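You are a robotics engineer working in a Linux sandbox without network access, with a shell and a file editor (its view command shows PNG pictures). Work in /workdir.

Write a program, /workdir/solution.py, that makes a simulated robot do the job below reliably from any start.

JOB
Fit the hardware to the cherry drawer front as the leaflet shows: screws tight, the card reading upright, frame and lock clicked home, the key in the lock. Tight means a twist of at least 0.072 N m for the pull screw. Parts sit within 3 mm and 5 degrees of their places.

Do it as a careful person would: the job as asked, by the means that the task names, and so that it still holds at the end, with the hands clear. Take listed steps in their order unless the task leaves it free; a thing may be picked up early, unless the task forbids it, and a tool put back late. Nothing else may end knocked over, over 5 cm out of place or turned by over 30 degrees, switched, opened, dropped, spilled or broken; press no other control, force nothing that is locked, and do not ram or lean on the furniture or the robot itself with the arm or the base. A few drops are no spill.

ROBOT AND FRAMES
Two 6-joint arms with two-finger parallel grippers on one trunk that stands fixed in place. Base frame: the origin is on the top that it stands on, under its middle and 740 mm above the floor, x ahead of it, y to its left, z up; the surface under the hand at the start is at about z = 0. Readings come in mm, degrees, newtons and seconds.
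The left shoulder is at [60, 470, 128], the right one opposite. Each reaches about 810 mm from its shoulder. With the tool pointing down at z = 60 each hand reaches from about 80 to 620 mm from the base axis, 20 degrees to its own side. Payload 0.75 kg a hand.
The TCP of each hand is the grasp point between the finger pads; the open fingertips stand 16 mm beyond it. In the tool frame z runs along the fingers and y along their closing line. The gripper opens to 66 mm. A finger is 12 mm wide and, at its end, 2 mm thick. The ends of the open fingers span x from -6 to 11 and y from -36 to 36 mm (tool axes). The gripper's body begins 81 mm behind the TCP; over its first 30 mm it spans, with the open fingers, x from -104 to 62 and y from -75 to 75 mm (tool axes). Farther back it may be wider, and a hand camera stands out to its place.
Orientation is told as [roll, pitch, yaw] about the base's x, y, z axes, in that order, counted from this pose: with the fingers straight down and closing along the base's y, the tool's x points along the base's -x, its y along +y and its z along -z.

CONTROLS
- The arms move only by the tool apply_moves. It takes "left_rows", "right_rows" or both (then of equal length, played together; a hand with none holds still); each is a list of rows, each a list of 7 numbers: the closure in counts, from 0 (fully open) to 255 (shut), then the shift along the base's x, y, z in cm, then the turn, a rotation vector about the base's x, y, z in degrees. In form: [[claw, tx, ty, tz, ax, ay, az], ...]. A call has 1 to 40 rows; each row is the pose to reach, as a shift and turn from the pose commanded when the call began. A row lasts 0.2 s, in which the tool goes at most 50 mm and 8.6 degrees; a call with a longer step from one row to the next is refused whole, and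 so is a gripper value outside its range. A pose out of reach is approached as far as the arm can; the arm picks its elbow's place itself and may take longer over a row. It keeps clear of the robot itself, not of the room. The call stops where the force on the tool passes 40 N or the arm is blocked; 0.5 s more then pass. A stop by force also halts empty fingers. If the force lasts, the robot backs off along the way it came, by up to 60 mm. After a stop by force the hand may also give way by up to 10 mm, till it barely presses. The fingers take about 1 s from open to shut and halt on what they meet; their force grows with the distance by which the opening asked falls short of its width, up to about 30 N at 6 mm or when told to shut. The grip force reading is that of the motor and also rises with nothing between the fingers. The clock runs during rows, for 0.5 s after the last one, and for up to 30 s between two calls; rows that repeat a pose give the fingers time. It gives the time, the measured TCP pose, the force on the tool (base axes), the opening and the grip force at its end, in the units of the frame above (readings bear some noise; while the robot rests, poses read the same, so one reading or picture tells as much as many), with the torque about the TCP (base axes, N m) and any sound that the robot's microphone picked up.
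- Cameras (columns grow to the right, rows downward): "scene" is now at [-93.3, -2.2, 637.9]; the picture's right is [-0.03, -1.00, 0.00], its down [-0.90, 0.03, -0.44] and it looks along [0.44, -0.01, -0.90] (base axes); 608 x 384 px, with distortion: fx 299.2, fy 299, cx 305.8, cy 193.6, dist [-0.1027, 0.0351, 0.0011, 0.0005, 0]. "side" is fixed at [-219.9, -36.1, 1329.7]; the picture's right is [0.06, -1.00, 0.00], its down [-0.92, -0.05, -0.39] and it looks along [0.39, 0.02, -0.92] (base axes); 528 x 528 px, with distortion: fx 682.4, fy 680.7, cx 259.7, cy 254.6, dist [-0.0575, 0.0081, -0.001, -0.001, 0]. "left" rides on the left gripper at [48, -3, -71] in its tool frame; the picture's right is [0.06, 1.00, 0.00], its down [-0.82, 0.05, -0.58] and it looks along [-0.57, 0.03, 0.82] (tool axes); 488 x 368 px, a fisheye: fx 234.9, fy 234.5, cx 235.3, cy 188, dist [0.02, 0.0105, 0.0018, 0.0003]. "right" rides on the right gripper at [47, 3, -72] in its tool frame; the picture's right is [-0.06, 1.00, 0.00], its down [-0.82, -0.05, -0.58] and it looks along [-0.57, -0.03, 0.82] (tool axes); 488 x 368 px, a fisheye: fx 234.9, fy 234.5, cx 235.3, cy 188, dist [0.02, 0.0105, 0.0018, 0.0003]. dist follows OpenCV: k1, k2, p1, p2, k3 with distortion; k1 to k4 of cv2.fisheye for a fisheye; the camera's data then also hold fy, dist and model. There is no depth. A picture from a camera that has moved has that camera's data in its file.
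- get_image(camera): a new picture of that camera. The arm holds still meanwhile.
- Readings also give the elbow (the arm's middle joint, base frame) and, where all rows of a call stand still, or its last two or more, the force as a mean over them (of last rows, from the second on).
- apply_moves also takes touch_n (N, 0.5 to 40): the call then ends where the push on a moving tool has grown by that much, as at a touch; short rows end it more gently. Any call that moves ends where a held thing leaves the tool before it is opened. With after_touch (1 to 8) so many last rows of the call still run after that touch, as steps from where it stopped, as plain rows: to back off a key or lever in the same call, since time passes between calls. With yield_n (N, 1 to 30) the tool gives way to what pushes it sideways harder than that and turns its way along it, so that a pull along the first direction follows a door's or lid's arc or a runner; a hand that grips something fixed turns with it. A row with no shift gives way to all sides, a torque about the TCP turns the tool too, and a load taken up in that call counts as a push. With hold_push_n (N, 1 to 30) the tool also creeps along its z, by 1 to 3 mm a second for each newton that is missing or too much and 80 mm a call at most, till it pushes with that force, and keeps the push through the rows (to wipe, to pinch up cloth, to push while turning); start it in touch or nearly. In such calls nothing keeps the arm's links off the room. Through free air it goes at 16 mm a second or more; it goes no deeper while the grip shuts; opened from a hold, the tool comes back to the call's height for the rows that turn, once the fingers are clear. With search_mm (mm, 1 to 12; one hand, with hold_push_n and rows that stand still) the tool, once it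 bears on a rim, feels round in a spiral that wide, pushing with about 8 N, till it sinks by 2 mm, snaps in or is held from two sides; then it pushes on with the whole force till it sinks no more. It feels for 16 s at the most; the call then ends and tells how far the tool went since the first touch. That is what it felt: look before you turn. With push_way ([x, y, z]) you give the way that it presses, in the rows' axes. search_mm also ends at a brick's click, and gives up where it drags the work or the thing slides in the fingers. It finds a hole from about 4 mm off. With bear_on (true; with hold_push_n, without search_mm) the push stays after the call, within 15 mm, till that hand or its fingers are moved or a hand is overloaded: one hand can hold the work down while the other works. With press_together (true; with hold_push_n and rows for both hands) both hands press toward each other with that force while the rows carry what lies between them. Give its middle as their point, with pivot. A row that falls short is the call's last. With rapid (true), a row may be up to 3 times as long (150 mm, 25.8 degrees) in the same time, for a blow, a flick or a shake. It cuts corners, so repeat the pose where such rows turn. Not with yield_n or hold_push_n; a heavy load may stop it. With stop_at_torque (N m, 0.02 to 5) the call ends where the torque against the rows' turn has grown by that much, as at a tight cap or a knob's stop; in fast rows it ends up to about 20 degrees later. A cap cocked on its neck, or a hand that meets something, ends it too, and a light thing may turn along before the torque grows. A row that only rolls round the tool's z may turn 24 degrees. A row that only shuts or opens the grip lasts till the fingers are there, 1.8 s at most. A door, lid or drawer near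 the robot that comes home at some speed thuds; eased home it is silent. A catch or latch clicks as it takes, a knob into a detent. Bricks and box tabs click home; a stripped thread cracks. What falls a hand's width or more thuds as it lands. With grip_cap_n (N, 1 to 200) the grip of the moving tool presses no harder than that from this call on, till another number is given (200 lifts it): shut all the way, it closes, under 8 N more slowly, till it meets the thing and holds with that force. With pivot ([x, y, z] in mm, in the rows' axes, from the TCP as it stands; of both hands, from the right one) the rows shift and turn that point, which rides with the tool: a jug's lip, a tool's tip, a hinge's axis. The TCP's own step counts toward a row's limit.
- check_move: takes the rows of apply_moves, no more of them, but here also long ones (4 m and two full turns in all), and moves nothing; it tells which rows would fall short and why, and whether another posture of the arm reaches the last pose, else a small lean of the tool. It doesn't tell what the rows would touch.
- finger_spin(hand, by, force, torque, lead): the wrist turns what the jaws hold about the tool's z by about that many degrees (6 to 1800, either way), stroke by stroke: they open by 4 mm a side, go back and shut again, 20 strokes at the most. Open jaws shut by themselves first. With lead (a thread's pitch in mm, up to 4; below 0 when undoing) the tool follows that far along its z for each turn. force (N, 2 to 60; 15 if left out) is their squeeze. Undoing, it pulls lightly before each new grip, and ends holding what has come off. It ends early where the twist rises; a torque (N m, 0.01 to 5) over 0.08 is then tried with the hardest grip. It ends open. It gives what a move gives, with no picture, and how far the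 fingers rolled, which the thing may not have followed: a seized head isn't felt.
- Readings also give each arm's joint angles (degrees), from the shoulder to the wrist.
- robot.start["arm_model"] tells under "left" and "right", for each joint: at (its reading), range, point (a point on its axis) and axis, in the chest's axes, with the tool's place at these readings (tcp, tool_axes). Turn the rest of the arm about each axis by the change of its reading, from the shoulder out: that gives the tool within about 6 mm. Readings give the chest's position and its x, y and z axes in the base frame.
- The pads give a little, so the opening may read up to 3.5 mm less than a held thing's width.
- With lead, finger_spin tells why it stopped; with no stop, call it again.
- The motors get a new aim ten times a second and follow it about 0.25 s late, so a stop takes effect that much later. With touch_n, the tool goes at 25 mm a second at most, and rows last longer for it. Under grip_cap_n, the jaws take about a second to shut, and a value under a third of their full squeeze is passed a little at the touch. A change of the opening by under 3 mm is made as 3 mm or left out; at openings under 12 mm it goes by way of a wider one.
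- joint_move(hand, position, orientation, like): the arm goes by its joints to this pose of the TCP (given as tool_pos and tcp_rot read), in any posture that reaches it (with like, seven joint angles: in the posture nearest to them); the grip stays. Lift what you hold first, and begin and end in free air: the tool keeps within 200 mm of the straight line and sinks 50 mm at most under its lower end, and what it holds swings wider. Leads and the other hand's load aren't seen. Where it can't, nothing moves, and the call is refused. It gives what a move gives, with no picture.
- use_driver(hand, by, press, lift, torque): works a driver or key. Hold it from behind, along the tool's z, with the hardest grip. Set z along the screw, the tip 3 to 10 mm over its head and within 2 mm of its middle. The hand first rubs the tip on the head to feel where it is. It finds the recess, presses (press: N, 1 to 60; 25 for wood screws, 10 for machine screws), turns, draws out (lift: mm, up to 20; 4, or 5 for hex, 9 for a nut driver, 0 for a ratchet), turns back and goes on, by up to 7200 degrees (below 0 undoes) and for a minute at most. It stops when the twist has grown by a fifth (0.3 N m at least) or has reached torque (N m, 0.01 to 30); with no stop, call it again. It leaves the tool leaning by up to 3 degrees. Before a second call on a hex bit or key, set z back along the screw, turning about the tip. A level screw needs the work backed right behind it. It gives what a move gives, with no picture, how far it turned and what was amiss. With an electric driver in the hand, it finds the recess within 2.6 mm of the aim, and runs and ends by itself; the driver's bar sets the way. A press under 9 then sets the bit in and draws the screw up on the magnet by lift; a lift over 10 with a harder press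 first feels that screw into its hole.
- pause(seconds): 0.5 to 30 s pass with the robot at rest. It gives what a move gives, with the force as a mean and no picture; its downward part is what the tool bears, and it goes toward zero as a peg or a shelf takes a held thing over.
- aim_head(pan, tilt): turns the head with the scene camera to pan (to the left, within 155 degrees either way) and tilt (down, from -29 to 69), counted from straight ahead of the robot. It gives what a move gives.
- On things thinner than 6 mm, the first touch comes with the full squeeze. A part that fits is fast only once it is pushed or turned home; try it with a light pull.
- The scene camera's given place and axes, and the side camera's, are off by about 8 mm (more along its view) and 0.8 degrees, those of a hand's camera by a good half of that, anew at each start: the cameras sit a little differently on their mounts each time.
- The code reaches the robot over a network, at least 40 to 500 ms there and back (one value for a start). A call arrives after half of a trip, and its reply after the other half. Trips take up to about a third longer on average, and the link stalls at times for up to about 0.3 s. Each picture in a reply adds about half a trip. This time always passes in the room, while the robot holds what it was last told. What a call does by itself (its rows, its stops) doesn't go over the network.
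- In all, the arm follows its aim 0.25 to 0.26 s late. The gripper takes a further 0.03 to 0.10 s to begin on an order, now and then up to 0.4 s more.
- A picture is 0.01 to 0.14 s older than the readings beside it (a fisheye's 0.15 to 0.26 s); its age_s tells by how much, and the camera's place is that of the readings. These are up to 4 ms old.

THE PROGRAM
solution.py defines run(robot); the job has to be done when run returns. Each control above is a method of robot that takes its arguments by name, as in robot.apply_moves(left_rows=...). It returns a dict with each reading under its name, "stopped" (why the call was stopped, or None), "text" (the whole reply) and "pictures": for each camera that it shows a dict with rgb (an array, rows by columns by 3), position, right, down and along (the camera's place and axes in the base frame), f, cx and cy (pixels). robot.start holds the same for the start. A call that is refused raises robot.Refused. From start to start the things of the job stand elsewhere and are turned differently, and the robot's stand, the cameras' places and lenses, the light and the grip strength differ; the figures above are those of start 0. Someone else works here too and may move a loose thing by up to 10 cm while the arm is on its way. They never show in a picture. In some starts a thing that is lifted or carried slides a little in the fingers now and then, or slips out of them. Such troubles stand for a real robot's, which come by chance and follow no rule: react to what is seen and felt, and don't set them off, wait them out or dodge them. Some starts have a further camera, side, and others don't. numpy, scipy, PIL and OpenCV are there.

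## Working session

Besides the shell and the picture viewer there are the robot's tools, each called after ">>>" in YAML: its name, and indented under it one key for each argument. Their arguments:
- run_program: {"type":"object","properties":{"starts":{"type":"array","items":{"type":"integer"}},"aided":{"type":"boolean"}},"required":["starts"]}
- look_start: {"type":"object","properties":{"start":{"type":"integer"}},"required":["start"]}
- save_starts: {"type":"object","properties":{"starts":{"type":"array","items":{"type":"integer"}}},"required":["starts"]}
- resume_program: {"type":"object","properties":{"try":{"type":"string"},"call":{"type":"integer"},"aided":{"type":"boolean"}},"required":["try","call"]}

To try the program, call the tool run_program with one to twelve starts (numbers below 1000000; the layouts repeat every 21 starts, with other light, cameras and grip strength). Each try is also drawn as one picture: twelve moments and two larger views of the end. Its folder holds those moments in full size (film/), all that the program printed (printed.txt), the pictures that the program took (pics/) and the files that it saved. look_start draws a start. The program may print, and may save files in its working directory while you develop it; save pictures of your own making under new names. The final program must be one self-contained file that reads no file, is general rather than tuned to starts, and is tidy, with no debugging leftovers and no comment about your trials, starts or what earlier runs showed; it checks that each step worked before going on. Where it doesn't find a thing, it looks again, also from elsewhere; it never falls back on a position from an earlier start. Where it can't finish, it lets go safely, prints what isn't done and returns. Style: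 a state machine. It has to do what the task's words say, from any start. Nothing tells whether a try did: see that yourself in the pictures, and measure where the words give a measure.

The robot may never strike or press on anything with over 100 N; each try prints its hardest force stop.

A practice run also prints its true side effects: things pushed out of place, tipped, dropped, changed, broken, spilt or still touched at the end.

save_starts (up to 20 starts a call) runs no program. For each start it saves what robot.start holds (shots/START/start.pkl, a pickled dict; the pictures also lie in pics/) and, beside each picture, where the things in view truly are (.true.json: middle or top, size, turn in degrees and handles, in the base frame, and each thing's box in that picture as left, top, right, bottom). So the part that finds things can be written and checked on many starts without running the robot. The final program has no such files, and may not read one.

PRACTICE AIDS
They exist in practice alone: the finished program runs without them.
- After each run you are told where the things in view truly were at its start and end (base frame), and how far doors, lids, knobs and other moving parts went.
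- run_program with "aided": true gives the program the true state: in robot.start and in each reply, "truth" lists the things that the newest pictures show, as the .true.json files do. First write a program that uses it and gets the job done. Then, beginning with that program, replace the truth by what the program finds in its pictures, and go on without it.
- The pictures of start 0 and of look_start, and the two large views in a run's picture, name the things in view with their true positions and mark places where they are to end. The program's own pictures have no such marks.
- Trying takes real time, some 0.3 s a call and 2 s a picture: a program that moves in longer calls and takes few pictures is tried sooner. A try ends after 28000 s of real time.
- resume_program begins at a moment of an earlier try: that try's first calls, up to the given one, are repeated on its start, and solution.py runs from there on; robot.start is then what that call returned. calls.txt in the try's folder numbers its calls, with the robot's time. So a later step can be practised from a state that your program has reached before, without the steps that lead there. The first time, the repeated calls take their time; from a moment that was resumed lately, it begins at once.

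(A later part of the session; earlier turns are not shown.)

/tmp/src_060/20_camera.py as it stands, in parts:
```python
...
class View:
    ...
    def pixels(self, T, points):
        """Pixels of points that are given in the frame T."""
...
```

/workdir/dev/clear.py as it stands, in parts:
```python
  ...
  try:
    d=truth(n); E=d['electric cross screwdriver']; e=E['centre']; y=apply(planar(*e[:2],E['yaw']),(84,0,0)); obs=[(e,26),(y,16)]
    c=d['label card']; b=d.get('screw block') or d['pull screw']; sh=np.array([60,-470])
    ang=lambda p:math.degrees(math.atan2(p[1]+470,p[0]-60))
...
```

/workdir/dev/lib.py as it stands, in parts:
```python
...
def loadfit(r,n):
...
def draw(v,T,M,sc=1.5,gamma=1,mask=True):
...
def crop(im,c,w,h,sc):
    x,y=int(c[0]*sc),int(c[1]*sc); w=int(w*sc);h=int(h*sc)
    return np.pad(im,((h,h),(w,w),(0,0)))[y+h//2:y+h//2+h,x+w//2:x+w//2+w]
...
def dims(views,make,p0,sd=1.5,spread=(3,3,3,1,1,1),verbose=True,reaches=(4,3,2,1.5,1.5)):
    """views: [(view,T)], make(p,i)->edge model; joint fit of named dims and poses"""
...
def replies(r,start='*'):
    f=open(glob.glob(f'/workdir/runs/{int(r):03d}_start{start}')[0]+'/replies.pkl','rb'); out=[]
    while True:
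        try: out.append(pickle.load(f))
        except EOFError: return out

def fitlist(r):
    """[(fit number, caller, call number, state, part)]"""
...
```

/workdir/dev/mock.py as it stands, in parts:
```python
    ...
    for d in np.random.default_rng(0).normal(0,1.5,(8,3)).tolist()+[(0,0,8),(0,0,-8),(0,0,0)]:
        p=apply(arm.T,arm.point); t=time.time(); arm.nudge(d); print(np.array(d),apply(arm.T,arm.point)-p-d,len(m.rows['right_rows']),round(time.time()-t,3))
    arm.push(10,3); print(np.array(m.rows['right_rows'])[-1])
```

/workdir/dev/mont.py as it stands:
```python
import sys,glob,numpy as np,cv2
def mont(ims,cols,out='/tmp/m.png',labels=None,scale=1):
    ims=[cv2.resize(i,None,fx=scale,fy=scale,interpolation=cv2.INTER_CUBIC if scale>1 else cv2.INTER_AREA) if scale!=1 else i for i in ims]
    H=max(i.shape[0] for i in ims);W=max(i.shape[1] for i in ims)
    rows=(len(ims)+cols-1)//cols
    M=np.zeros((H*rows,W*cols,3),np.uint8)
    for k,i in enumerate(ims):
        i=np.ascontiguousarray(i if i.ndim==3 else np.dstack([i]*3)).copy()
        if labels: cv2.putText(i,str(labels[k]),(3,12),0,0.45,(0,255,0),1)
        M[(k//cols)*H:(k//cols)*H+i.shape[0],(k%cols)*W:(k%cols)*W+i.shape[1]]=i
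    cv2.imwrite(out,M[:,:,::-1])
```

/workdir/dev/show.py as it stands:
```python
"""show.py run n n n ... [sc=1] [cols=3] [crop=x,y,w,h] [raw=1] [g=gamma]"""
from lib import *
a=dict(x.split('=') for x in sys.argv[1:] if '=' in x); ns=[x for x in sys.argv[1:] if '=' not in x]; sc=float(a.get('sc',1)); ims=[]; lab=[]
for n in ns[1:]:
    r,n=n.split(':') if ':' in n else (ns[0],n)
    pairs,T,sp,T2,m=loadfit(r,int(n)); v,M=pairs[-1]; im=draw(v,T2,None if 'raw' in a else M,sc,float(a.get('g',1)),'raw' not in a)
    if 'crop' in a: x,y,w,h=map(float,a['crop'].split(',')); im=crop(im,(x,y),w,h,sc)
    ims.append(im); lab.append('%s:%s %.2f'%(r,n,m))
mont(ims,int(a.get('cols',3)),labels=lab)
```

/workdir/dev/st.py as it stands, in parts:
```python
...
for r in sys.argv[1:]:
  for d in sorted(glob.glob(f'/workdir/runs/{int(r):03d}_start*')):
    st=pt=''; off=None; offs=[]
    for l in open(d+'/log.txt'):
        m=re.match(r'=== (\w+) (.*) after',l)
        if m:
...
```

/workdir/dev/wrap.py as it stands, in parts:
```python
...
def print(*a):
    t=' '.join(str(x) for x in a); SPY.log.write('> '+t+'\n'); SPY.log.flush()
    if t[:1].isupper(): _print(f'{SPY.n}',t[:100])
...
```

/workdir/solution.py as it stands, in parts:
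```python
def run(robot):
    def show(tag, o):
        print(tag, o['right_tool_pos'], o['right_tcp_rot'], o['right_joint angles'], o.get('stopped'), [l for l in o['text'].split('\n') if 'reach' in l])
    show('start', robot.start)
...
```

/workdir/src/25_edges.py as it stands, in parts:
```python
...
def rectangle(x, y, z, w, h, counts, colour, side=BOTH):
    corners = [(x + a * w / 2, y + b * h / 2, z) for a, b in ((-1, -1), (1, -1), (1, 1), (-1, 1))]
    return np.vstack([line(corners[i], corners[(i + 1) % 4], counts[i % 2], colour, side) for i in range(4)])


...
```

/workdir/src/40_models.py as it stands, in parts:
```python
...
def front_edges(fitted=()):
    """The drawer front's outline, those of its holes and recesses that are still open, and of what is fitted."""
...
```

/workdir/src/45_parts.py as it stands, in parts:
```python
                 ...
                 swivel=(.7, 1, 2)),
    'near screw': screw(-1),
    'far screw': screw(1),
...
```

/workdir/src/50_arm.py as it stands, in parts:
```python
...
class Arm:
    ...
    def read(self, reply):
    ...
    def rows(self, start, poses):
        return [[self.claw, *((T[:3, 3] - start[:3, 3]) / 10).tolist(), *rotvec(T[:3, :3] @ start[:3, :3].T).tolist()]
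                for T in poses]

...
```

```bash
cd /workdir && awk '/=== take far screw/,/=== recover far screw/' runs/063_start47/log.txt | grep -v get_image | grep -v "lean\|feel match\|locate match" | cut -c1-170 | head -50;  python3 - <<'E'
exec(open('/workdir/dev/lib.py').read())
last=None
for n,k,kw,o in replies(63,47):
    if 120<=n<=225 and o.get('truth'):
        s=[(t['name'][-5:],t['centre'],t.get('tilt'),t.get('yaw')) for t in o['truth'] if t['name'] in('screw block',) or t['name']=='pull screw' and t['centre'][0]>290]
        if s!=last and len(s)==2: print(n,k[:5],o.get('right_tool_pos'),s); last=s
E
```

```text
=== take far screw after call 167 t=287.0
> grasp gap 45.66788874369101 spin 50.94545038960311 [-2.78  0.   27.59] [  0. -10.   0.]
168 291.2 apply_moves [] r [303.2, -310.0, 126.1] [3.0, -8.9, 77.9] F[-2.4, -1.2, -5.0] w26.9 g0.1  
   fit173 find_part match 0.76 d [-0.09  0.03 -0.  ] [ 0.  0. -0.] at [ 305.36 -298.96   21.23] yaw -100.73 tilt [-0. -0.]
> grasp gap 46.92614339274937 spin 51.45720679692113 [-2.78  0.   27.59] [  0. -10.   0.]
170 293.5 apply_moves [] r [305.0, -301.3, 89.8] [3.9, -9.7, 78.4] F[-2.4, -2.8, 1.0] w26.9 g0.0  
   fit175 find_part match 0.82 d [-0.33 -0.    0.01] [ 0.    0.01 -0.  ] at [ 304.13 -298.73   21.44] yaw -100.82 tilt [-0.   -0.01]
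172 295.6 apply_moves [] r [303.8, -303.8, 64.1] [3.4, -9.6, 78.3] F[-1.7, -1.0, -0.3] w26.9 g0.1  
   fit177 find_part match 0.66 d [-0.25  0.17  0.01] [-0.  0. -0.] at [ 304.77 -299.2    21.49] yaw -100.91 tilt [-0. -0.]
174 297.6 apply_moves [] r [305.6, -300.6, 54.2] [3.5, -9.2, 78.3] F[-4.1, -2.8, 0.0] w26.9 g0.0  
175 299.6 apply_moves [] r [303.5, -302.4, 54.2] [4.2, -8.6, 78.0] F[0.2, 1.2, -3.3] w26.9 g0.1  
176 301.7 apply_moves [] r [303.3, -302.6, 49.6] [3.4, -9.3, 77.9] F[-0.7, 0.1, 1.5] w26.9 g0.0  
177 303.2 apply_moves [] r [303.7, -302.8, 49.7] [4.3, -8.7, 78.5] F[-9.0, -5.6, -1.9] w26.9 g0.0  
178 304.9 apply_moves [] r [304.7, -301.9, 49.9] [4.1, -8.8, 78.6] F[0.7, 0.3, 2.7] w26.9 g0.1  
179 306.7 apply_moves [] r [304.5, -301.6, 48.9] [4.2, -8.7, 78.6] F[3.2, 1.5, 1.5] w26.9 g0.0  
   fit179 find_part match 0.53 d [-0.43 -0.1   0.01] [ 0.  0. -0.] at [ 303.6 -299.4   21.5] yaw -101.01 tilt [-0. -0.]
> grasp [-0.74 -1.31  0.32]
181 308.5 apply_moves [('grip_cap_n', 200)] r [305.5, -301.6, 48.4] [3.9, -8.8, 78.6] F[5.8, 3.0, 1.4] w7.4 g33.2  
> width 7.4
182 310.9 apply_moves [] r [305.0, -303.1, 53.3] [5.0, -8.0, 78.6] F[-0.1, -0.8, -5.4] w7.4 g32.8  
183 313.6 apply_moves [] r [304.8, -304.1, 63.1] [5.2, -8.0, 78.3] F[1.0, 1.5, -6.4] w7.4 g33.2  
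> held [0. 0. 0.] [ 0. -0.  0.] 0.2894736842105263
185 315.7 apply_moves [] r [303.5, -304.9, 90.5] [5.8, -7.5, 78.2] F[0.0, 0.6, -4.5] w7.4 g33.4  
> held [0. 0. 0.] [ 0. -0.  0.] 0.2857142857142857
=== carry far screw after call 186 t=315.7
187 322.9 apply_moves [] r [337.9, -57.8, 103.1] [0.0, -13.5, -168.6] F[4.5, 6.4, 2.5] w7.4 g33.2  
> held [0.96 0.74 0.4 ] [ 2.7  -3.23 -0.  ] 0.78125
   fit190 sight match 0.93 d [-0.23  0.21 -0.  ] [-0.  0.  0.] at [324.36 -45.84  17.87] yaw -168.49 tilt [-0. -0.]
>    off [-7.31 14.99 58.29  2.41 -4.53 -0.37]
189 325.2 apply_moves [] r [325.2, -45.7, 71.3] [-2.1, -9.4, -167.6] F[3.3, 6.0, -1.5] w7.4 g33.3  
> held [-1.8   2.96  0.57] [ 8.48  5.96 -0.  ] 0.8285714285714286
   fit195 sight match 1.00 d [ 0.02  0.01 -0.  ] [0. 0. 0.] at [323.71 -47.06  17.19] yaw -168.70 tilt [-0. -0.]
>    off [-2.96  0.91 27.2   6.32  8.98  0.19]
=== insert far screw after call 190 t=325.2
191 327.7 apply_moves [] r [325.7, -46.6, 60.8] [-8.7, -18.0, -166.2] F[-6.7, -9.6, -1.9] w7.4 g32.6  
192 329.6 apply_moves [] r [329.5, -48.2, 59.6] [-8.9, -17.9, -166.1] F[4.6, 4.8, 3.1] w7.4 g33.4  
193 331.6 apply_moves [] r [327.6, -49.3, 57.9] [-8.6, -18.3, -166.4] F[10.0, 11.3, 4.3] w7.4 g32.8  
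> held [ 0.47  2.53 -1.41] [ 6.51 -1.81  0.  ] 0.7878787878787878
   fit200 sight match 1.00 d [-0.66  0.46 -0.  ] [-0. -0.  0.] at [324.61 -45.99  19.31] yaw -168.93 tilt [ 0. -0.]
>    off [ 3.11  2.08 10.11 -2.05 -7.65  0.77]
195 334.1 apply_moves [] r [327.1, -45.8, 63.8] [-6.2, -10.7, -167.7] F[2.9, 4.8, -2.2] w7.4 g33.4  
> held [ 0.64  2.83 -1.83] [ 8.07 -2.11 -0.  ] 0.7878787878787878
   fit205 sight match 0.00 d [0. 0. 0.] [-0.  0. -0.] at [323.49 -46.33  17.43] yaw -168.76 tilt [ 0. -0.]
>    off [-1.97 -0.19 16.92  1.83 -0.23 -0.2 ]
197 336.4 apply_moves [] r [324.4, -45.6, 63.5] [-6.0, -10.9, -167.7] F[2.0, 4.6, -1.9] w7.4 g33.4  
198 337.9 apply_moves [] r [323.7, -47.3, 56.3] [-7.7, -10.8, -167.1] F[6.2, 8.2, -1.8] w7.4 g33.0  
199 340.0 apply_moves [] r [327.7, -47.5, 62.4] [-7.8, -10.8, -167.1] F[2.5, 3.1, -1.5] w7.4 g32.4  
> held [ 0.9   2.63 -1.75] [ 7.49 -3.04  0.  ] 0.8787878787878788
   fit210 sight match 0.00 d [0. 0. 0.] [ 0.  0. -0.] at [324.03 -46.45  17.43] yaw -168.74 tilt [ 0. -0.]
>    off [-1.44  0.46 15.64 -0.18 -1.19  0.23]
120 apply [265.2, -298.2, 89.9] [('screw', [303.0, -302.0, 32.0], 0, -96.0), ('block', [283.0, -300.0, 15.0], 0, -96.0)]
129 apply [265.1, -300.2, 65.2] [('screw', [303.0, -302.0, 32.0], 0, -97.0), ('block', [283.0, -300.0, 15.0], 0, -97.0)]
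181 apply [305.5, -301.6, 48.4] [('screw', [304.0, -302.0, 32.0], 10, -97.0), ('block', [283.0, -300.0, 15.0], 0, -97.0)]
182 apply [305.0, -303.1, 53.3] [('screw', [303.0, -304.0, 37.0], 11, -97.0), ('block', [282.0, -302.0, 20.0], 1, -97.0)]
183 apply [304.8, -304.1, 63.1] [('screw', [303.0, -305.0, 47.0], 11, -97.0), ('block', [282.0, -303.0, 30.0], 1, -97.0)]
185 apply [303.5, -304.9, 90.5] [('screw', [302.0, -307.0, 75.0], 12, -97.0), ('block', [280.0, -304.0, 57.0], 2, -97.0)]
187 apply [337.9, -57.8, 103.1] [('screw', [340.0, -52.0, 84.0], 10, 14.0), ('block', [342.0, -89.0, 30.0], 23, 14.0)]
189 apply [325.2, -45.7, 71.3] [('screw', [328.0, -39.0, 52.0], 7, 16.0), ('block', [342.0, -89.0, 30.0], 23, 14.0)]
191 apply [325.7, -46.6, 60.8] [('screw', [325.0, -40.0, 40.0], 7, 16.0), ('block', [342.0, -89.0, 30.0], 23, 14.0)]
192 apply [329.5, -48.2, 59.6] [('screw', [329.0, -42.0, 39.0], 7, 16.0), ('block', [342.0, -90.0, 29.0], 22, 14.0)]
193 apply [327.6, -49.3, 57.9] [('screw', [327.0, -43.0, 37.0], 7, 15.0), ('block', [342.0, -92.0, 29.0], 22, 14.0)]
195 apply [327.1, -45.8, 63.8] [('screw', [329.0, -39.0, 45.0], 3, 15.0), ('block', [342.0, -92.0, 29.0], 22, 14.0)]
197 apply [324.4, -45.6, 63.5] [('screw', [326.0, -39.0, 44.0], 3, 15.0), ('block', [342.0, -92.0, 29.0], 22, 14.0)]
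198 apply [323.7, -47.3, 56.3] [('screw', [326.0, -40.0, 37.0], 2, 15.0), ('block', [342.0, -92.0, 29.0], 22, 14.0)]
199 apply [327.7, -47.5, 62.4] [('screw', [330.0, -40.0, 43.0], 1, 15.0), ('block', [342.0, -92.0, 29.0], 22, 14.0)]
201 apply [326.5, -47.3, 63.0] [('screw', [329.0, -40.0, 44.0], 1, 15.0), ('block', [342.0, -92.0, 29.0], 22, 14.0)]
202 apply [326.6, -47.1, 62.5] [('screw', [329.0, -40.0, 43.0], 1, 15.0), ('block', [342.0, -92.0, 29.0], 22, 14.0)]
205 apply [325.4, -47.1, 61.5] [('screw', [327.0, -40.0, 42.0], 1, 15.0), ('block', [342.0, -92.0, 29.0], 22, 14.0)]
206 apply [326.2, -48.2, 61.4] [('screw', [328.0, -41.0, 42.0], 1, 15.0), ('block', [342.0, -92.0, 29.0], 22, 14.0)]
207 apply [325.8, -47.4, 61.8] [('screw', [328.0, -40.0, 42.0], 1, 15.0), ('block', [342.0, -92.0, 29.0], 22, 14.0)]
209 apply [326.8, -47.9, 62.0] [('screw', [329.0, -41.0, 43.0], 1, 15.0), ('block', [342.0, -92.0, 29.0], 22, 14.0)]
210 apply [325.9, -47.6, 62.6] [('screw', [328.0, -40.0, 43.0], 1, 15.0), ('block', [342.0, -92.0, 29.0], 22, 14.0)]
212 apply [325.5, -48.3, 57.9] [('screw', [327.0, -41.0, 39.0], 1, 15.0), ('block', [342.0, -92.0, 29.0], 22, 14.0)]
214 apply [325.6, -47.3, 56.3] [('screw', [328.0, -40.0, 37.0], 2, 15.0), ('block', [342.0, -92.0, 29.0], 22, 14.0)]
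216 apply [325.6, -46.8, 55.2] [('screw', [328.0, -39.0, 37.0], 1, 14.0), ('block', [342.0, -92.0, 29.0], 22, 14.0)]
218 apply [325.3, -46.7, 55.0] [('screw', [330.0, -37.0, 32.0], 38, -6.0), ('block', [342.0, -92.0, 29.0], 21, 15.0)]
219 apply [326.0, -47.3, 64.0] [('screw', [330.0, -37.0, 32.0], 38, -6.0), ('block', [342.0, -93.0, 29.0], 21, 15.0)]
```

```bash
cd /workdir && python3 - <<'E'
exec(open('/workdir/dev/lib.py').read())
for n,k,kw,o in replies(63,40):
    if (250<=n<=260 or 276<=n<=286 or 303<=n<=314 or 346<=n<=356) and o.get('truth') and k=='apply_moves':
        t={x['name']:x for x in o['truth']}
        if 'electric cross screwdriver shaft' in t and 'electric cross screwdriver' in t:
            s=np.array(t['electric cross screwdriver shaft']['centre']); d=np.array(t['electric cross screwdriver']['centre'])
            print(n,'right' if 'right_rows' in kw else 'left ',o['right_tool_pos'],o['right_tcp_rot'],'F',o['right_contact_force'],'shaft',s,'drv',d,t['electric cross screwdriver'].get('tilt'),{a:b for a,b in t['electric cross screwdriver shaft'].items() if a in('value','turned','at','opened')})
        else: print(n,o['right_tool_pos'],[x for x in t if 'elec' in x])
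print(t.get('electric cross screwdriver shaft'))
E
python3 dev/show.py 63.40 298 314 63.42:$(grep -B3 "=== drive" runs/063_start42/log.txt | grep -o "fit[0-9]*" | head -1 | tr -d fit) sc=5 cols=3 crop=225,200,90,90 raw=1
```

```text
250 right [199.4, -31.3, 201.5] [-3.1, -2.8, 90.6] F [-1.6, -4.8, -3.6] shaft [207. -50.  86.] drv [206. -50. 190.] 0 {}
251 right [200.2, -32.3, 201.6] [-3.1, -2.7, 90.5] F [-2.8, -7.4, -6.3] shaft [208. -51.  86.] drv [207. -51. 190.] 1 {}
252 right [200.2, -31.8, 201.5] [-3.1, -2.8, 90.5] F [2.9, 7.0, 1.7] shaft [208. -51.  86.] drv [207. -50. 190.] 0 {}
254 right [200.1, -32.3, 196.8] [-3.0, -2.6, 90.6] F [-0.1, 0.3, -3.7] shaft [208. -52.  81.] drv [207. -51. 185.] 1 {}
255 right [200.2, -31.9, 195.4] [-3.1, -2.8, 90.6] F [-1.5, -3.2, -3.3] shaft [208. -51.  80.] drv [207. -50. 184.] 0 {}
256 right [197.6, -30.7, 190.7] [-2.6, -2.5, 90.6] F [-0.1, 0.4, 8.9] shaft [205. -50.  75.] drv [205. -49. 179.] 0 {}
257 right [198.8, -30.9, 190.6] [-2.4, -2.6, 90.6] F [-2.5, -9.2, 4.5] shaft [205. -50.  75.] drv [206. -49. 179.] 0 {}
258 right [200.7, -29.5, 190.8] [-2.3, -3.2, 90.7] F [0.8, 5.4, 13.6] shaft [207. -47.  75.] drv [208. -48. 179.] 1 {}
260 right [201.1, -30.2, 192.4] [-2.2, -3.2, 90.6] F [-0.1, -2.4, -9.2] shaft [208. -44.  77.] drv [208. -49. 181.] 2 {}
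277 right [208.1, -25.5, 205.2] [-1.6, -1.6, 89.7] F [0.3, 3.0, -0.5] shaft [213. -43.  90.] drv [215. -44. 194.] 1 {}
278 right [206.3, -25.1, 205.1] [-1.6, -1.6, 89.8] F [-0.4, -3.8, -4.9] shaft [212. -42.  90.] drv [213. -44. 194.] 1 {}
279 right [206.5, -25.1, 205.1] [-1.6, -1.6, 89.8] F [-0.7, -1.6, -2.1] shaft [212. -42.  90.] drv [213. -44. 194.] 1 {}
280 right [207.6, -25.3, 205.1] [-1.6, -1.6, 89.7] F [-2.1, -8.4, -6.6] shaft [213. -42.  90.] drv [214. -44. 194.] 1 {}
282 right [207.8, -24.9, 202.1] [-1.6, -1.7, 89.7] F [-0.2, 1.8, -1.0] shaft [213. -42.  87.] drv [214. -44. 191.] 1 {}
283 right [207.4, -25.1, 199.6] [-1.6, -1.6, 89.7] F [2.8, 5.8, 2.0] shaft [213. -42.  85.] drv [214. -44. 188.] 1 {}
284 right [207.7, -24.2, 189.9] [-1.2, -0.8, 89.8] F [-1.1, -0.4, 4.4] shaft [212. -43.  75.] drv [214. -43. 179.] 1 {}
285 right [209.9, -23.8, 184.8] [-0.7, -0.7, 89.9] F [-3.1, -10.0, -1.5] shaft [214. -40.  70.] drv [216. -43. 174.] 2 {}
286 right [209.9, -21.7, 183.6] [-0.6, -1.1, 89.8] F [-1.7, -4.3, 3.5] shaft [213. -36.  69.] drv [216. -40. 173.] 3 {}
304 right [205.4, -24.1, 206.8] [-2.3, 1.0, 89.8] F [2.5, 9.3, 2.4] shaft [213. -43.  92.] drv [212. -43. 196.] 0 {}
305 right [205.4, -23.8, 206.6] [-2.4, 1.0, 89.7] F [-2.9, -6.9, -6.6] shaft [213. -43.  92.] drv [212. -43. 196.] 0 {}
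306 right [204.2, -24.0, 207.0] [-2.3, 1.2, 89.8] F [-3.4, -11.4, -8.2] shaft [211. -43.  93.] drv [211. -43. 196.] 0 {}
307 right [204.7, -24.3, 207.2] [-2.3, 1.1, 89.7] F [-0.9, -5.8, -6.4] shaft [212. -43.  93.] drv [212. -43. 197.] 0 {}
309 right [205.0, -23.9, 203.2] [-2.3, 1.1, 89.7] F [2.4, 11.5, 3.3] shaft [212. -43.  89.] drv [212. -43. 193.] 0 {}
310 right [204.3, -24.3, 199.0] [-2.3, 1.3, 89.8] F [3.7, 10.8, 1.5] shaft [211. -44.  85.] drv [211. -44. 189.] 0 {}
311 right [204.7, -22.2, 189.1] [-1.9, 1.9, 89.5] F [3.6, 10.8, 13.5] shaft [211. -43.  75.] drv [212. -42. 179.] 1 {}
312 right [210.5, -23.2, 189.2] [-2.3, 1.8, 89.4] F [-0.8, -5.6, 5.1] shaft [217. -43.  75.] drv [217. -43. 179.] 0 {}
313 right [210.0, -21.7, 188.8] [-2.4, 1.5, 88.8] F [7.3, 16.0, 17.7] shaft [217. -41.  75.] drv [217. -41. 178.] 1 {}
346 right [203.5, -21.5, 209.4] [-2.1, 2.8, 90.2] F [-0.8, 0.2, -3.3] shaft [211. -41.  95.] drv [211. -41. 199.] 0 {}
347 right [204.8, -22.2, 206.4] [-2.1, 3.0, 90.1] F [3.8, 14.1, 4.7] shaft [212. -42.  93.] drv [212. -42. 196.] 0 {}
348 right [205.6, -22.3, 206.5] [-2.1, 3.0, 90.1] F [1.0, 0.1, -2.9] shaft [213. -42.  92.] drv [212. -42. 196.] 0 {}
349 right [205.4, -22.5, 206.6] [-2.0, 3.0, 90.1] F [2.4, 9.2, 0.7] shaft [212. -43.  93.] drv [212. -42. 196.] 0 {}
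351 right [205.4, -22.3, 203.2] [-2.1, 3.0, 90.2] F [3.7, 11.7, 2.5] shaft [213. -42.  89.] drv [212. -42. 193.] 0 {}
352 right [205.7, -21.8, 201.1] [-2.1, 2.9, 90.2] F [1.1, 5.0, -0.3] shaft [213. -42.  87.] drv [213. -41. 191.] 0 {}
353 right [205.8, -23.8, 191.8] [-2.0, 3.7, 89.7] F [-5.9, -21.8, -5.0] shaft [213. -45.  78.] drv [213. -43. 182.] 1 {}
354 right [207.2, -21.7, 191.0] [-2.1, 3.7, 88.6] F [-5.9, -26.4, -6.1] shaft [214. -43.  77.] drv [214. -41. 181.] 1 {}
355 right [207.7, -20.2, 190.5] [-2.3, 3.3, 87.4] F [1.9, 1.8, 9.2] shaft [215. -40.  77.] drv [214. -40. 181.] 1 {}
{'name': 'electric cross screwdriver shaft', 'centre': [215.0, -40.0, 77.0], 'moves': 'turns', 'axis': [-0.01, 0.0, 1.0], 'pivot': [215.0, -41.0, 28.0], 'now': -6526.9, 'shut_open': [0.0, 360.0]}
```

View /tmp/m.png

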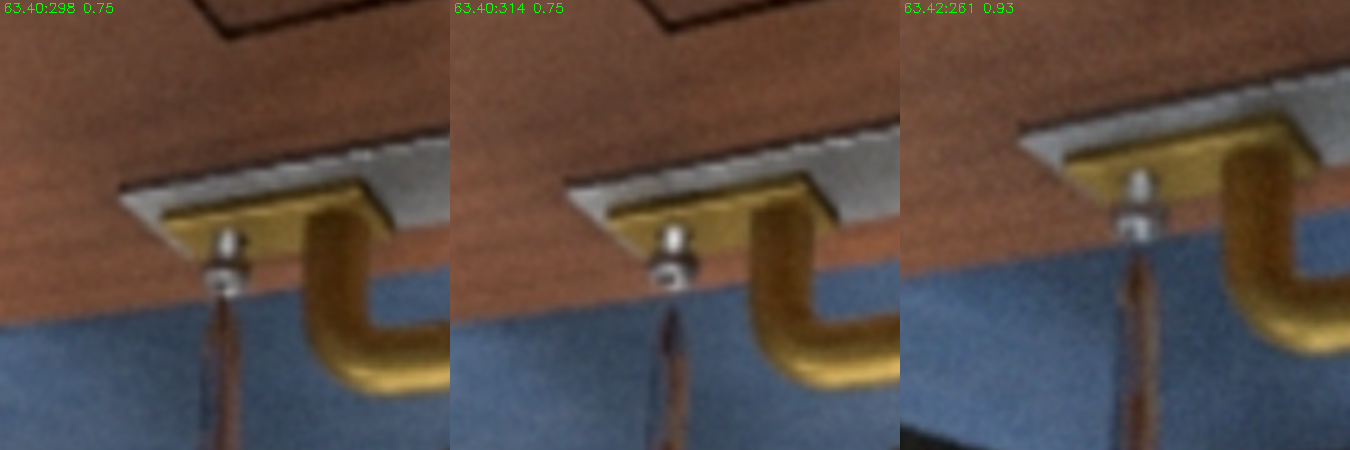

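```bash
cd /workdir && cat > /tmp/t.py <<'E'
exec(open('/workdir/dev/lib.py').read())
ims=[]
for r,n in (('63.40',294),('63.40',310),('63.40',278)):
    pairs,T,spread,T2,m=loadfit(r,n)
    print(n,T[:3,3],T2[:3,3],m)
    for v,M in pairs:
        ims.append(crop(draw(v,T2,M,2.2),(235,210),210,220,2.2))
im=np.vstack([np.hstack(ims[0::2]),np.hstack(ims[1::2])])
cv2.imwrite('/tmp/m.png',im[...,::-1])
E
python3 /tmp/t.py; grep -A12 "=== aim_bit tightening after call 264" runs/063_start40/log.txt | cut -c1-200;  sed -n '/after call 264/,/=== drive/p' runs/063_start40/log.txt | grep "fit29[1-4]\|^27[0-6]" | cut -c1-200
```

```text
294 [-63.73 -39.9   47.46] [-61.99 -42.64  49.02] 0.6590909090909091
310 [-64.29 -40.03  39.06] [-64.27 -41.82  39.05] 0.75
278 [-58.68 -38.6   47.78] [-58.54 -37.13  47.31] 0.875
=== aim_bit tightening after call 264 t=452.1
265 453.9 apply_moves [] r [202.8, -33.0, 249.6] [-2.5, -2.8, 90.4] F[-4.9, -13.9, -14.4] w41.7 g21.9  
266 453.9 get_image [('camera', 'right')]   
   fit285 feel_driver match 0.83 d [0.92 5.94 0.04] [ 2.23 -0.37  0.97] at [203.85 -26.97  84.54] yaw 1.13 tilt [-0.37 -2.31]
   fit286 best match 0.81 d [-0.06  0.16  0.11] [ 0.05  0.03 -0.55] at [203.78 -26.81  84.66] yaw 0.58 tilt [-0.34 -2.35]
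   fit287 best match 0.81 d [-0.06  0.16  0.11] [ 0.05  0.03 -0.55] at [203.78 -26.81  84.66] yaw 0.58 tilt [-0.34 -2.35]
> driver [ -4.63  -0.21 164.99] 0.8061224489795918
   fit288 locate match 0.95 d [0.56 1.88 0.66] [-0.12 -0.01 -0.09] at [262.42  -1.76   0.27] yaw 0.06 tilt [-0.01  0.12]
> lean [-2.93  2.2  -0.04]
267 456.3 apply_moves [] r [203.3, -33.4, 216.8] [-2.2, -1.5, 89.8] F[1.7, 8.4, 1.5] w41.7 g21.5  
268 456.3 get_image [('camera', 'right')]   
   fit289 feel_driver match 0.89 d [ 0.18 -0.44 -0.11] [-0.13 -0.07  1.43] at [203.72 -33.35  51.63] yaw 1.45 tilt [-0.16 -0.25]
   fit290 best match 0.90 d [-0.05  0.15  0.21] [ 0.04  0.04 -1.4 ] at [203.66 -33.2   51.84] yaw 0.05 tilt [-0.12 -0.29]
   fit291 best match 0.90 d [-0.05  0.15  0.21] [ 0.04  0.04 -1.4 ] at [203.66 -33.2   51.84] yaw 0.05 tilt [-0.12 -0.29]
270 462.5 get_image [('camera', 'left')]   
   fit292 locate match 0.86 d [-0.31  4.83  2.51] [ 2.64 -0.41  0.9 ] at [272.76  -3.34   4.92] yaw -1.54 tilt [-0.5  -2.63]
271 466.7 apply_moves [] l [257.5, 44.3, 66.8] [0.0, -26.4, -119.6] F[-4.7, 6.5, -2.4] w66.0 g0.1  
272 466.7 get_image [('camera', 'left')]   
   fit293 locate match 0.89 d [0.73 0.48 0.75] [-2.67  0.35 -0.86] at [263.6  -20.27   6.67] yaw -2.41 tilt [0.44 2.65]
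   fit294 gauge match 0.66 d [ 1.74 -2.73  1.57] [-0.33 -0.72  0.  ] at [-61.99 -42.64  49.02] yaw -0.01 tilt [-0.84  0.04]
273 469.0 apply_moves [] r [204.6, -25.6, 210.4] [-1.6, -1.4, 89.8] F[3.0, 10.7, 2.4] w41.7 g21.5  
274 471.1 apply_moves [] r [206.7, -23.9, 208.3] [-1.7, -2.0, 89.7] F[-2.6, -9.1, -5.7] w41.7 g21.8  
275 473.2 apply_moves [] r [206.7, -25.0, 205.2] [-1.6, -1.6, 89.7] F[-1.6, -3.7, -3.6] w41.7 g22.4  
276 473.2 get_image [('camera', 'left')]   
```

View /tmp/m.png

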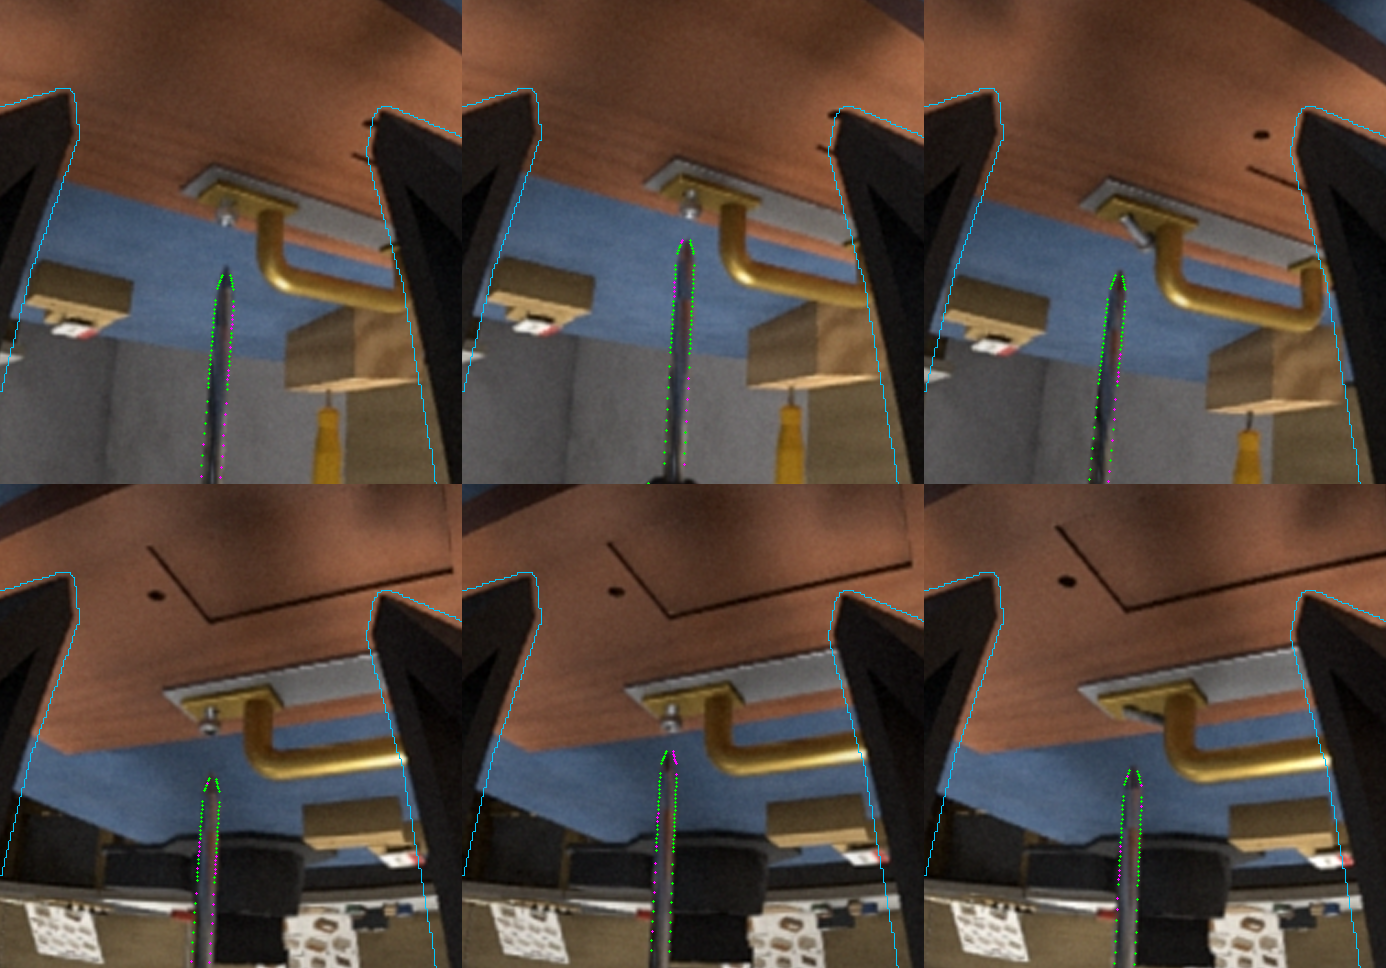

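```bash
cd /workdir && python3 dev/show.py 63.40 292 308 276 293 sc=1.5 cols=2; grep "fit276\|fit277\|fit308\|fit309" runs/063_start40/log.txt | cut -c1-200
```

```text
   fit276 locate match 0.80 d [1.58 4.7  3.23] [ 1.13 -2.52  1.62] at [272.2  -17.45   3.74] yaw -1.74 tilt [-2.57 -1.02]
   fit277 locate match 0.88 d [-4.99 10.5   5.44] [-2.41  0.17 -2.58] at [264.58 -20.02   5.9 ] yaw -2.35 tilt [0.21 2.4 ]
   fit308 locate match 0.83 d [-0.26  2.37  0.4 ] [ 2.71 -0.35  0.87] at [272.68  -3.88   4.15] yaw -1.51 tilt [-0.44 -2.69]
   fit309 locate match 0.88 d [0.47 1.29 1.3 ] [-2.57  0.36 -0.94] at [263.32 -20.17   6.53] yaw -2.46 tilt [0.45 2.56]
```

View /tmp/m.png

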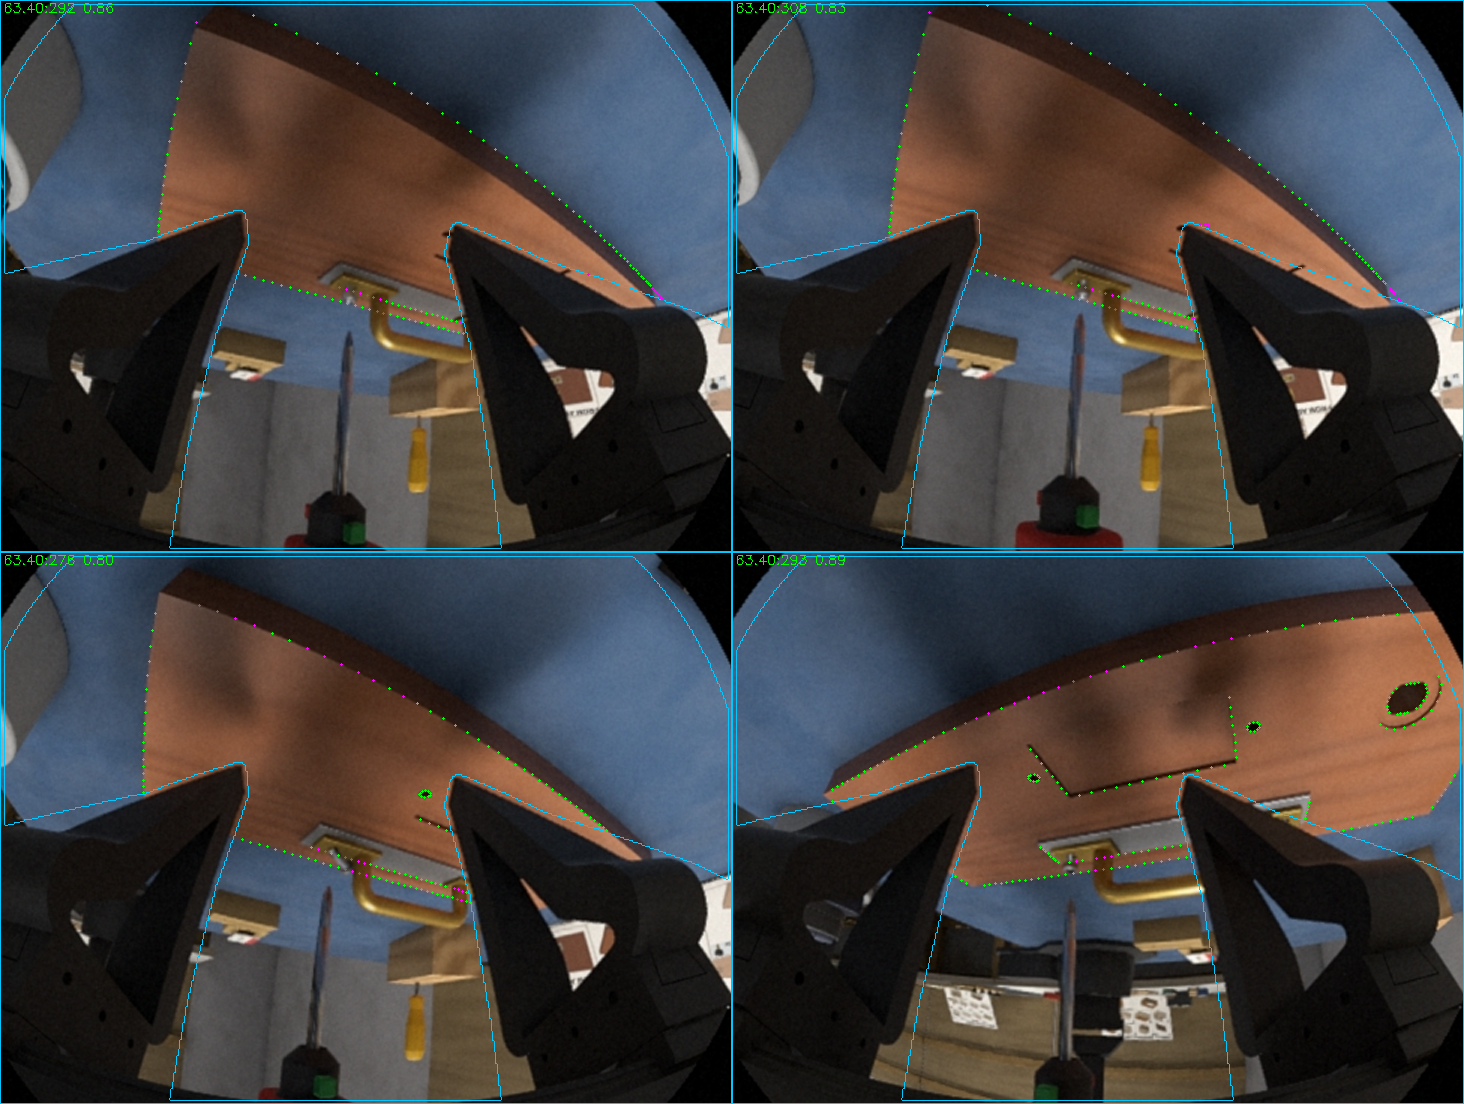

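```bash
cd /workdir && cat dev/slide.py; cat > /tmp/t.py <<'E'
exec(open('/workdir/dev/lib.py').read())
views=[]
for s in (42,44,45,46,48,49):
    fl=[f for f in fitlist(f'63.{s}') if f[3]=='aim_bit' and f[1]=='locate']
    for f in fl[1:3]:
        pairs,T,spread,T2,m=loadfit(f'63.{s}',f[0])
        if m>.8: views.append((pairs[0][0],T2))
base=front_edges(['plate','pull'])
def make(d,i): return np.vstack([base,rectangle(0,0,d['z'],d['w'],d['h'],(56,20),WARM,OUTSIDE)])
print(len(views))
dims(views,make,dict(z=0,w=340,h=144))
def make(d,i): return np.vstack([base,rectangle(0,0,d['z'],340.3,144.2,(56,20),WARM,OUTSIDE)])
dims(views,make,dict(z=0))
E
python3 /tmp/t.py
```

```text
"""slide.py run [start] : truth z of held things less TCP z"""
from lib import *
r=int(sys.argv[1])
for d in sorted(glob.glob(f"/workdir/runs/{r:03d}_start{sys.argv[2] if len(sys.argv)>2 else '*'}")):
    s=d.split('start')[1]; arm={}; seq={}
    for n,k,kw,o in replies(r,s):
        for h in('left','right'):
            if h+'_tool_pos' in o: arm[h]=(np.array(o[h+'_tool_pos']),o[h+'_grip_width'],o[h+'_grasp_force'])
        if k!='get_image' or kw['camera'] not in arm: continue
        p,w,g=arm[kw['camera']]
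        if g<4: continue
        c=[t for t in o.get('truth') or [] if 'yaw' in t and not any(x in t['name'] for x in('front','board','block'))]
        if not c: continue
        t=min(c,key=lambda t:norm(np.array(t['centre'])-p+(0,0,15)))
        if norm(np.array(t['centre'])-p)<70: seq.setdefault(t['name'],[]).append(f"{n}:{t['centre'][2]-p[2]:.0f}/{t['tilt']}")
    for k,v in seq.items(): print(s,k,' '.join(v[:9]))
9
{'z': '0.55±0.30', 'w': '340.00±1.50', 'h': '144.24±0.27'} med 0.13
{'z': '0.51±0.05'} med 0.13
```

```bash
cd /workdir && cat > dev/slide2.py <<'E'
"""slide2.py runs : for each grip, the biggest sudden change of (truth z - tcp z) from call to call"""
from lib import *
import re,collections
NAME={'plate':'pull backplate','pull':'drawer pull','near screw':'pull screw','far screw':'pull screw','card':'label card','frame':'card frame','ring':'lock ring','lock':'drawer lock','key':'drawer key','tightening':'electric cross screwdriver'}
tot=collections.Counter()
for r in sys.argv[1:]:
  for d in sorted(glob.glob(f"/workdir/runs/{int(r):03d}_start*")):
    s=d.split('start')[1]; st={}; cur=('','')
    for l in open(d+'/log.txt'):
        m=re.match(r'=== (\w+) (.*) after',l)
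        if m: cur=(m[1],m[2])
        m=re.match(r'(\d+) ',l)
        if m: st[int(m[1])]=cur
    last=None; ev=[]; seen=set()
    for n,k,kw,o in replies(r,s):
        if k!='apply_moves' or st[n][1] not in NAME: continue
        h='left' if 'left_rows' in kw else 'right'; p=np.array(o[h+'_tool_pos']); g=o[h+'_grasp_force']
        if st[n][0] not in('take','carry','insert','lay'): last=None; continue
        c=[t for t in o.get('truth') or [] if t['name']==NAME[st[n][1]]]
        if 'left the tool' in (o.get('stopped') or ''): ev.append(f'{st[n][1]}@{n}/{st[n][0]}:OUT'); last=None; continue
        if g<3 or not c: continue
        t=min(c,key=lambda t:norm(np.array(t['centre'])-p)); dz=t['centre'][2]-p[2]; seen.add(st[n][1])
        if last is not None and dz-last<-2.9: ev.append(f'{st[n][1]}@{n}/{st[n][0]}:{dz-last:.0f}')
        last=dz
    tot['carries']+=len(seen)
    if ev: print(r,s,' '.join(ev))
print(tot)
E
cd dev && python3 slide2.py 60 61 63
```

```text
60 21 plate@44/carry:-40 plate@70/carry:OUT
60 22 plate@47/carry:-50 card@383/carry:-48 card@419/carry:OUT card@456/carry:OUT
60 23 plate@50/carry:-44 plate@70/carry:OUT card@404/carry:-49 frame@502/carry:-62 ring@574/carry:-48
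60 24 plate@46/carry:-53 far screw@217/carry:-7 card@380/carry:-64 frame@507/carry:-47 frame@531/carry:OUT ring@599/carry:-65
60 25 plate@47/carry:-49 far screw@192/carry:-4 card@342/carry:-50
61 29 lock@517/take:OUT
61 32 frame@351/take:OUT key@519/carry:-3
61 35 key@617/carry:-3
61 36 near screw@133/carry:-4 far screw@190/carry:-4
61 37 pull@98/take:-8 pull@102/carry:-4
61 38 pull@106/carry:-4
63 42 key@552/carry:-3
63 45 far screw@182/carry:-8
63 47 far screw@187/carry:-4
63 49 pull@90/take:-14
63 50 plate@39/take:OUT card@423/lay:-4
Counter({'carries': 216})
```

```bash
cd /workdir && cat > /tmp/t.py <<'E'
exec(open('/workdir/dev/lib.py').read())
P=PARTS['near screw']; ims=[]; rows=[]
for r in (61,63):
  for d in sorted(glob.glob(f'/workdir/runs/{r:03d}_start*')):
    s=d.split('start')[1]; fl=[f for f in fitlist(f'{r}.{s}') if f[3]=='check' and f[1]=='best' and 'screw' in f[4]]
    for f in fl[::2]:
        pairs,T,spread,T2,m=loadfit(f'{r}.{s}',f[0]); v=pairs[0][0]
        mh=fit([(v,P.hole)],T,(.6,.6,.01,.01,.01,.01),(3,2,1.5))[1]
        rows.append((m,mh,r,s,f[0],v,T2,T))
rows.sort(key=lambda x:x[0])
print([(round(a[0],2),round(a[1],2)) for a in rows])
for m,mh,r,s,n,v,T2,T in rows[:9]+rows[-3:]:
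    c=v.pixels(T,np.array([[0,0,17.]]))[0]
    im=crop(draw(v,T2,P.edges,6,mask=False),c,50,50,6).copy(); cv2.putText(im,f'{r}.{s} {m:.2f} {mh:.2f}',(2,14),0,.5,(0,255,0)); ims.append(im)
cv2.imwrite('/tmp/m.png',np.vstack([np.hstack(ims[i:i+4]) for i in (0,4,8)])[...,::-1])
E
python3 /tmp/t.py
```

```text
[(0.24, 0.86), (0.5, 0.68), (0.63, 0.36), (0.66, 0.43), (0.68, 0.14), (0.71, 0.61), (0.74, 0.29), (0.74, 0.54), (0.76, 0.54), (0.76, 0.64), (0.76, 0.32), (0.79, 0.39), (0.79, 0.5), (0.79, 0.89), (0.79, 0.43), (0.82, 0.54), (0.82, 0.68), (0.84, 0.21), (0.87, 0.61), (0.89, 0.68), (0.89, 0.54), (0.89, 0.46)]
```

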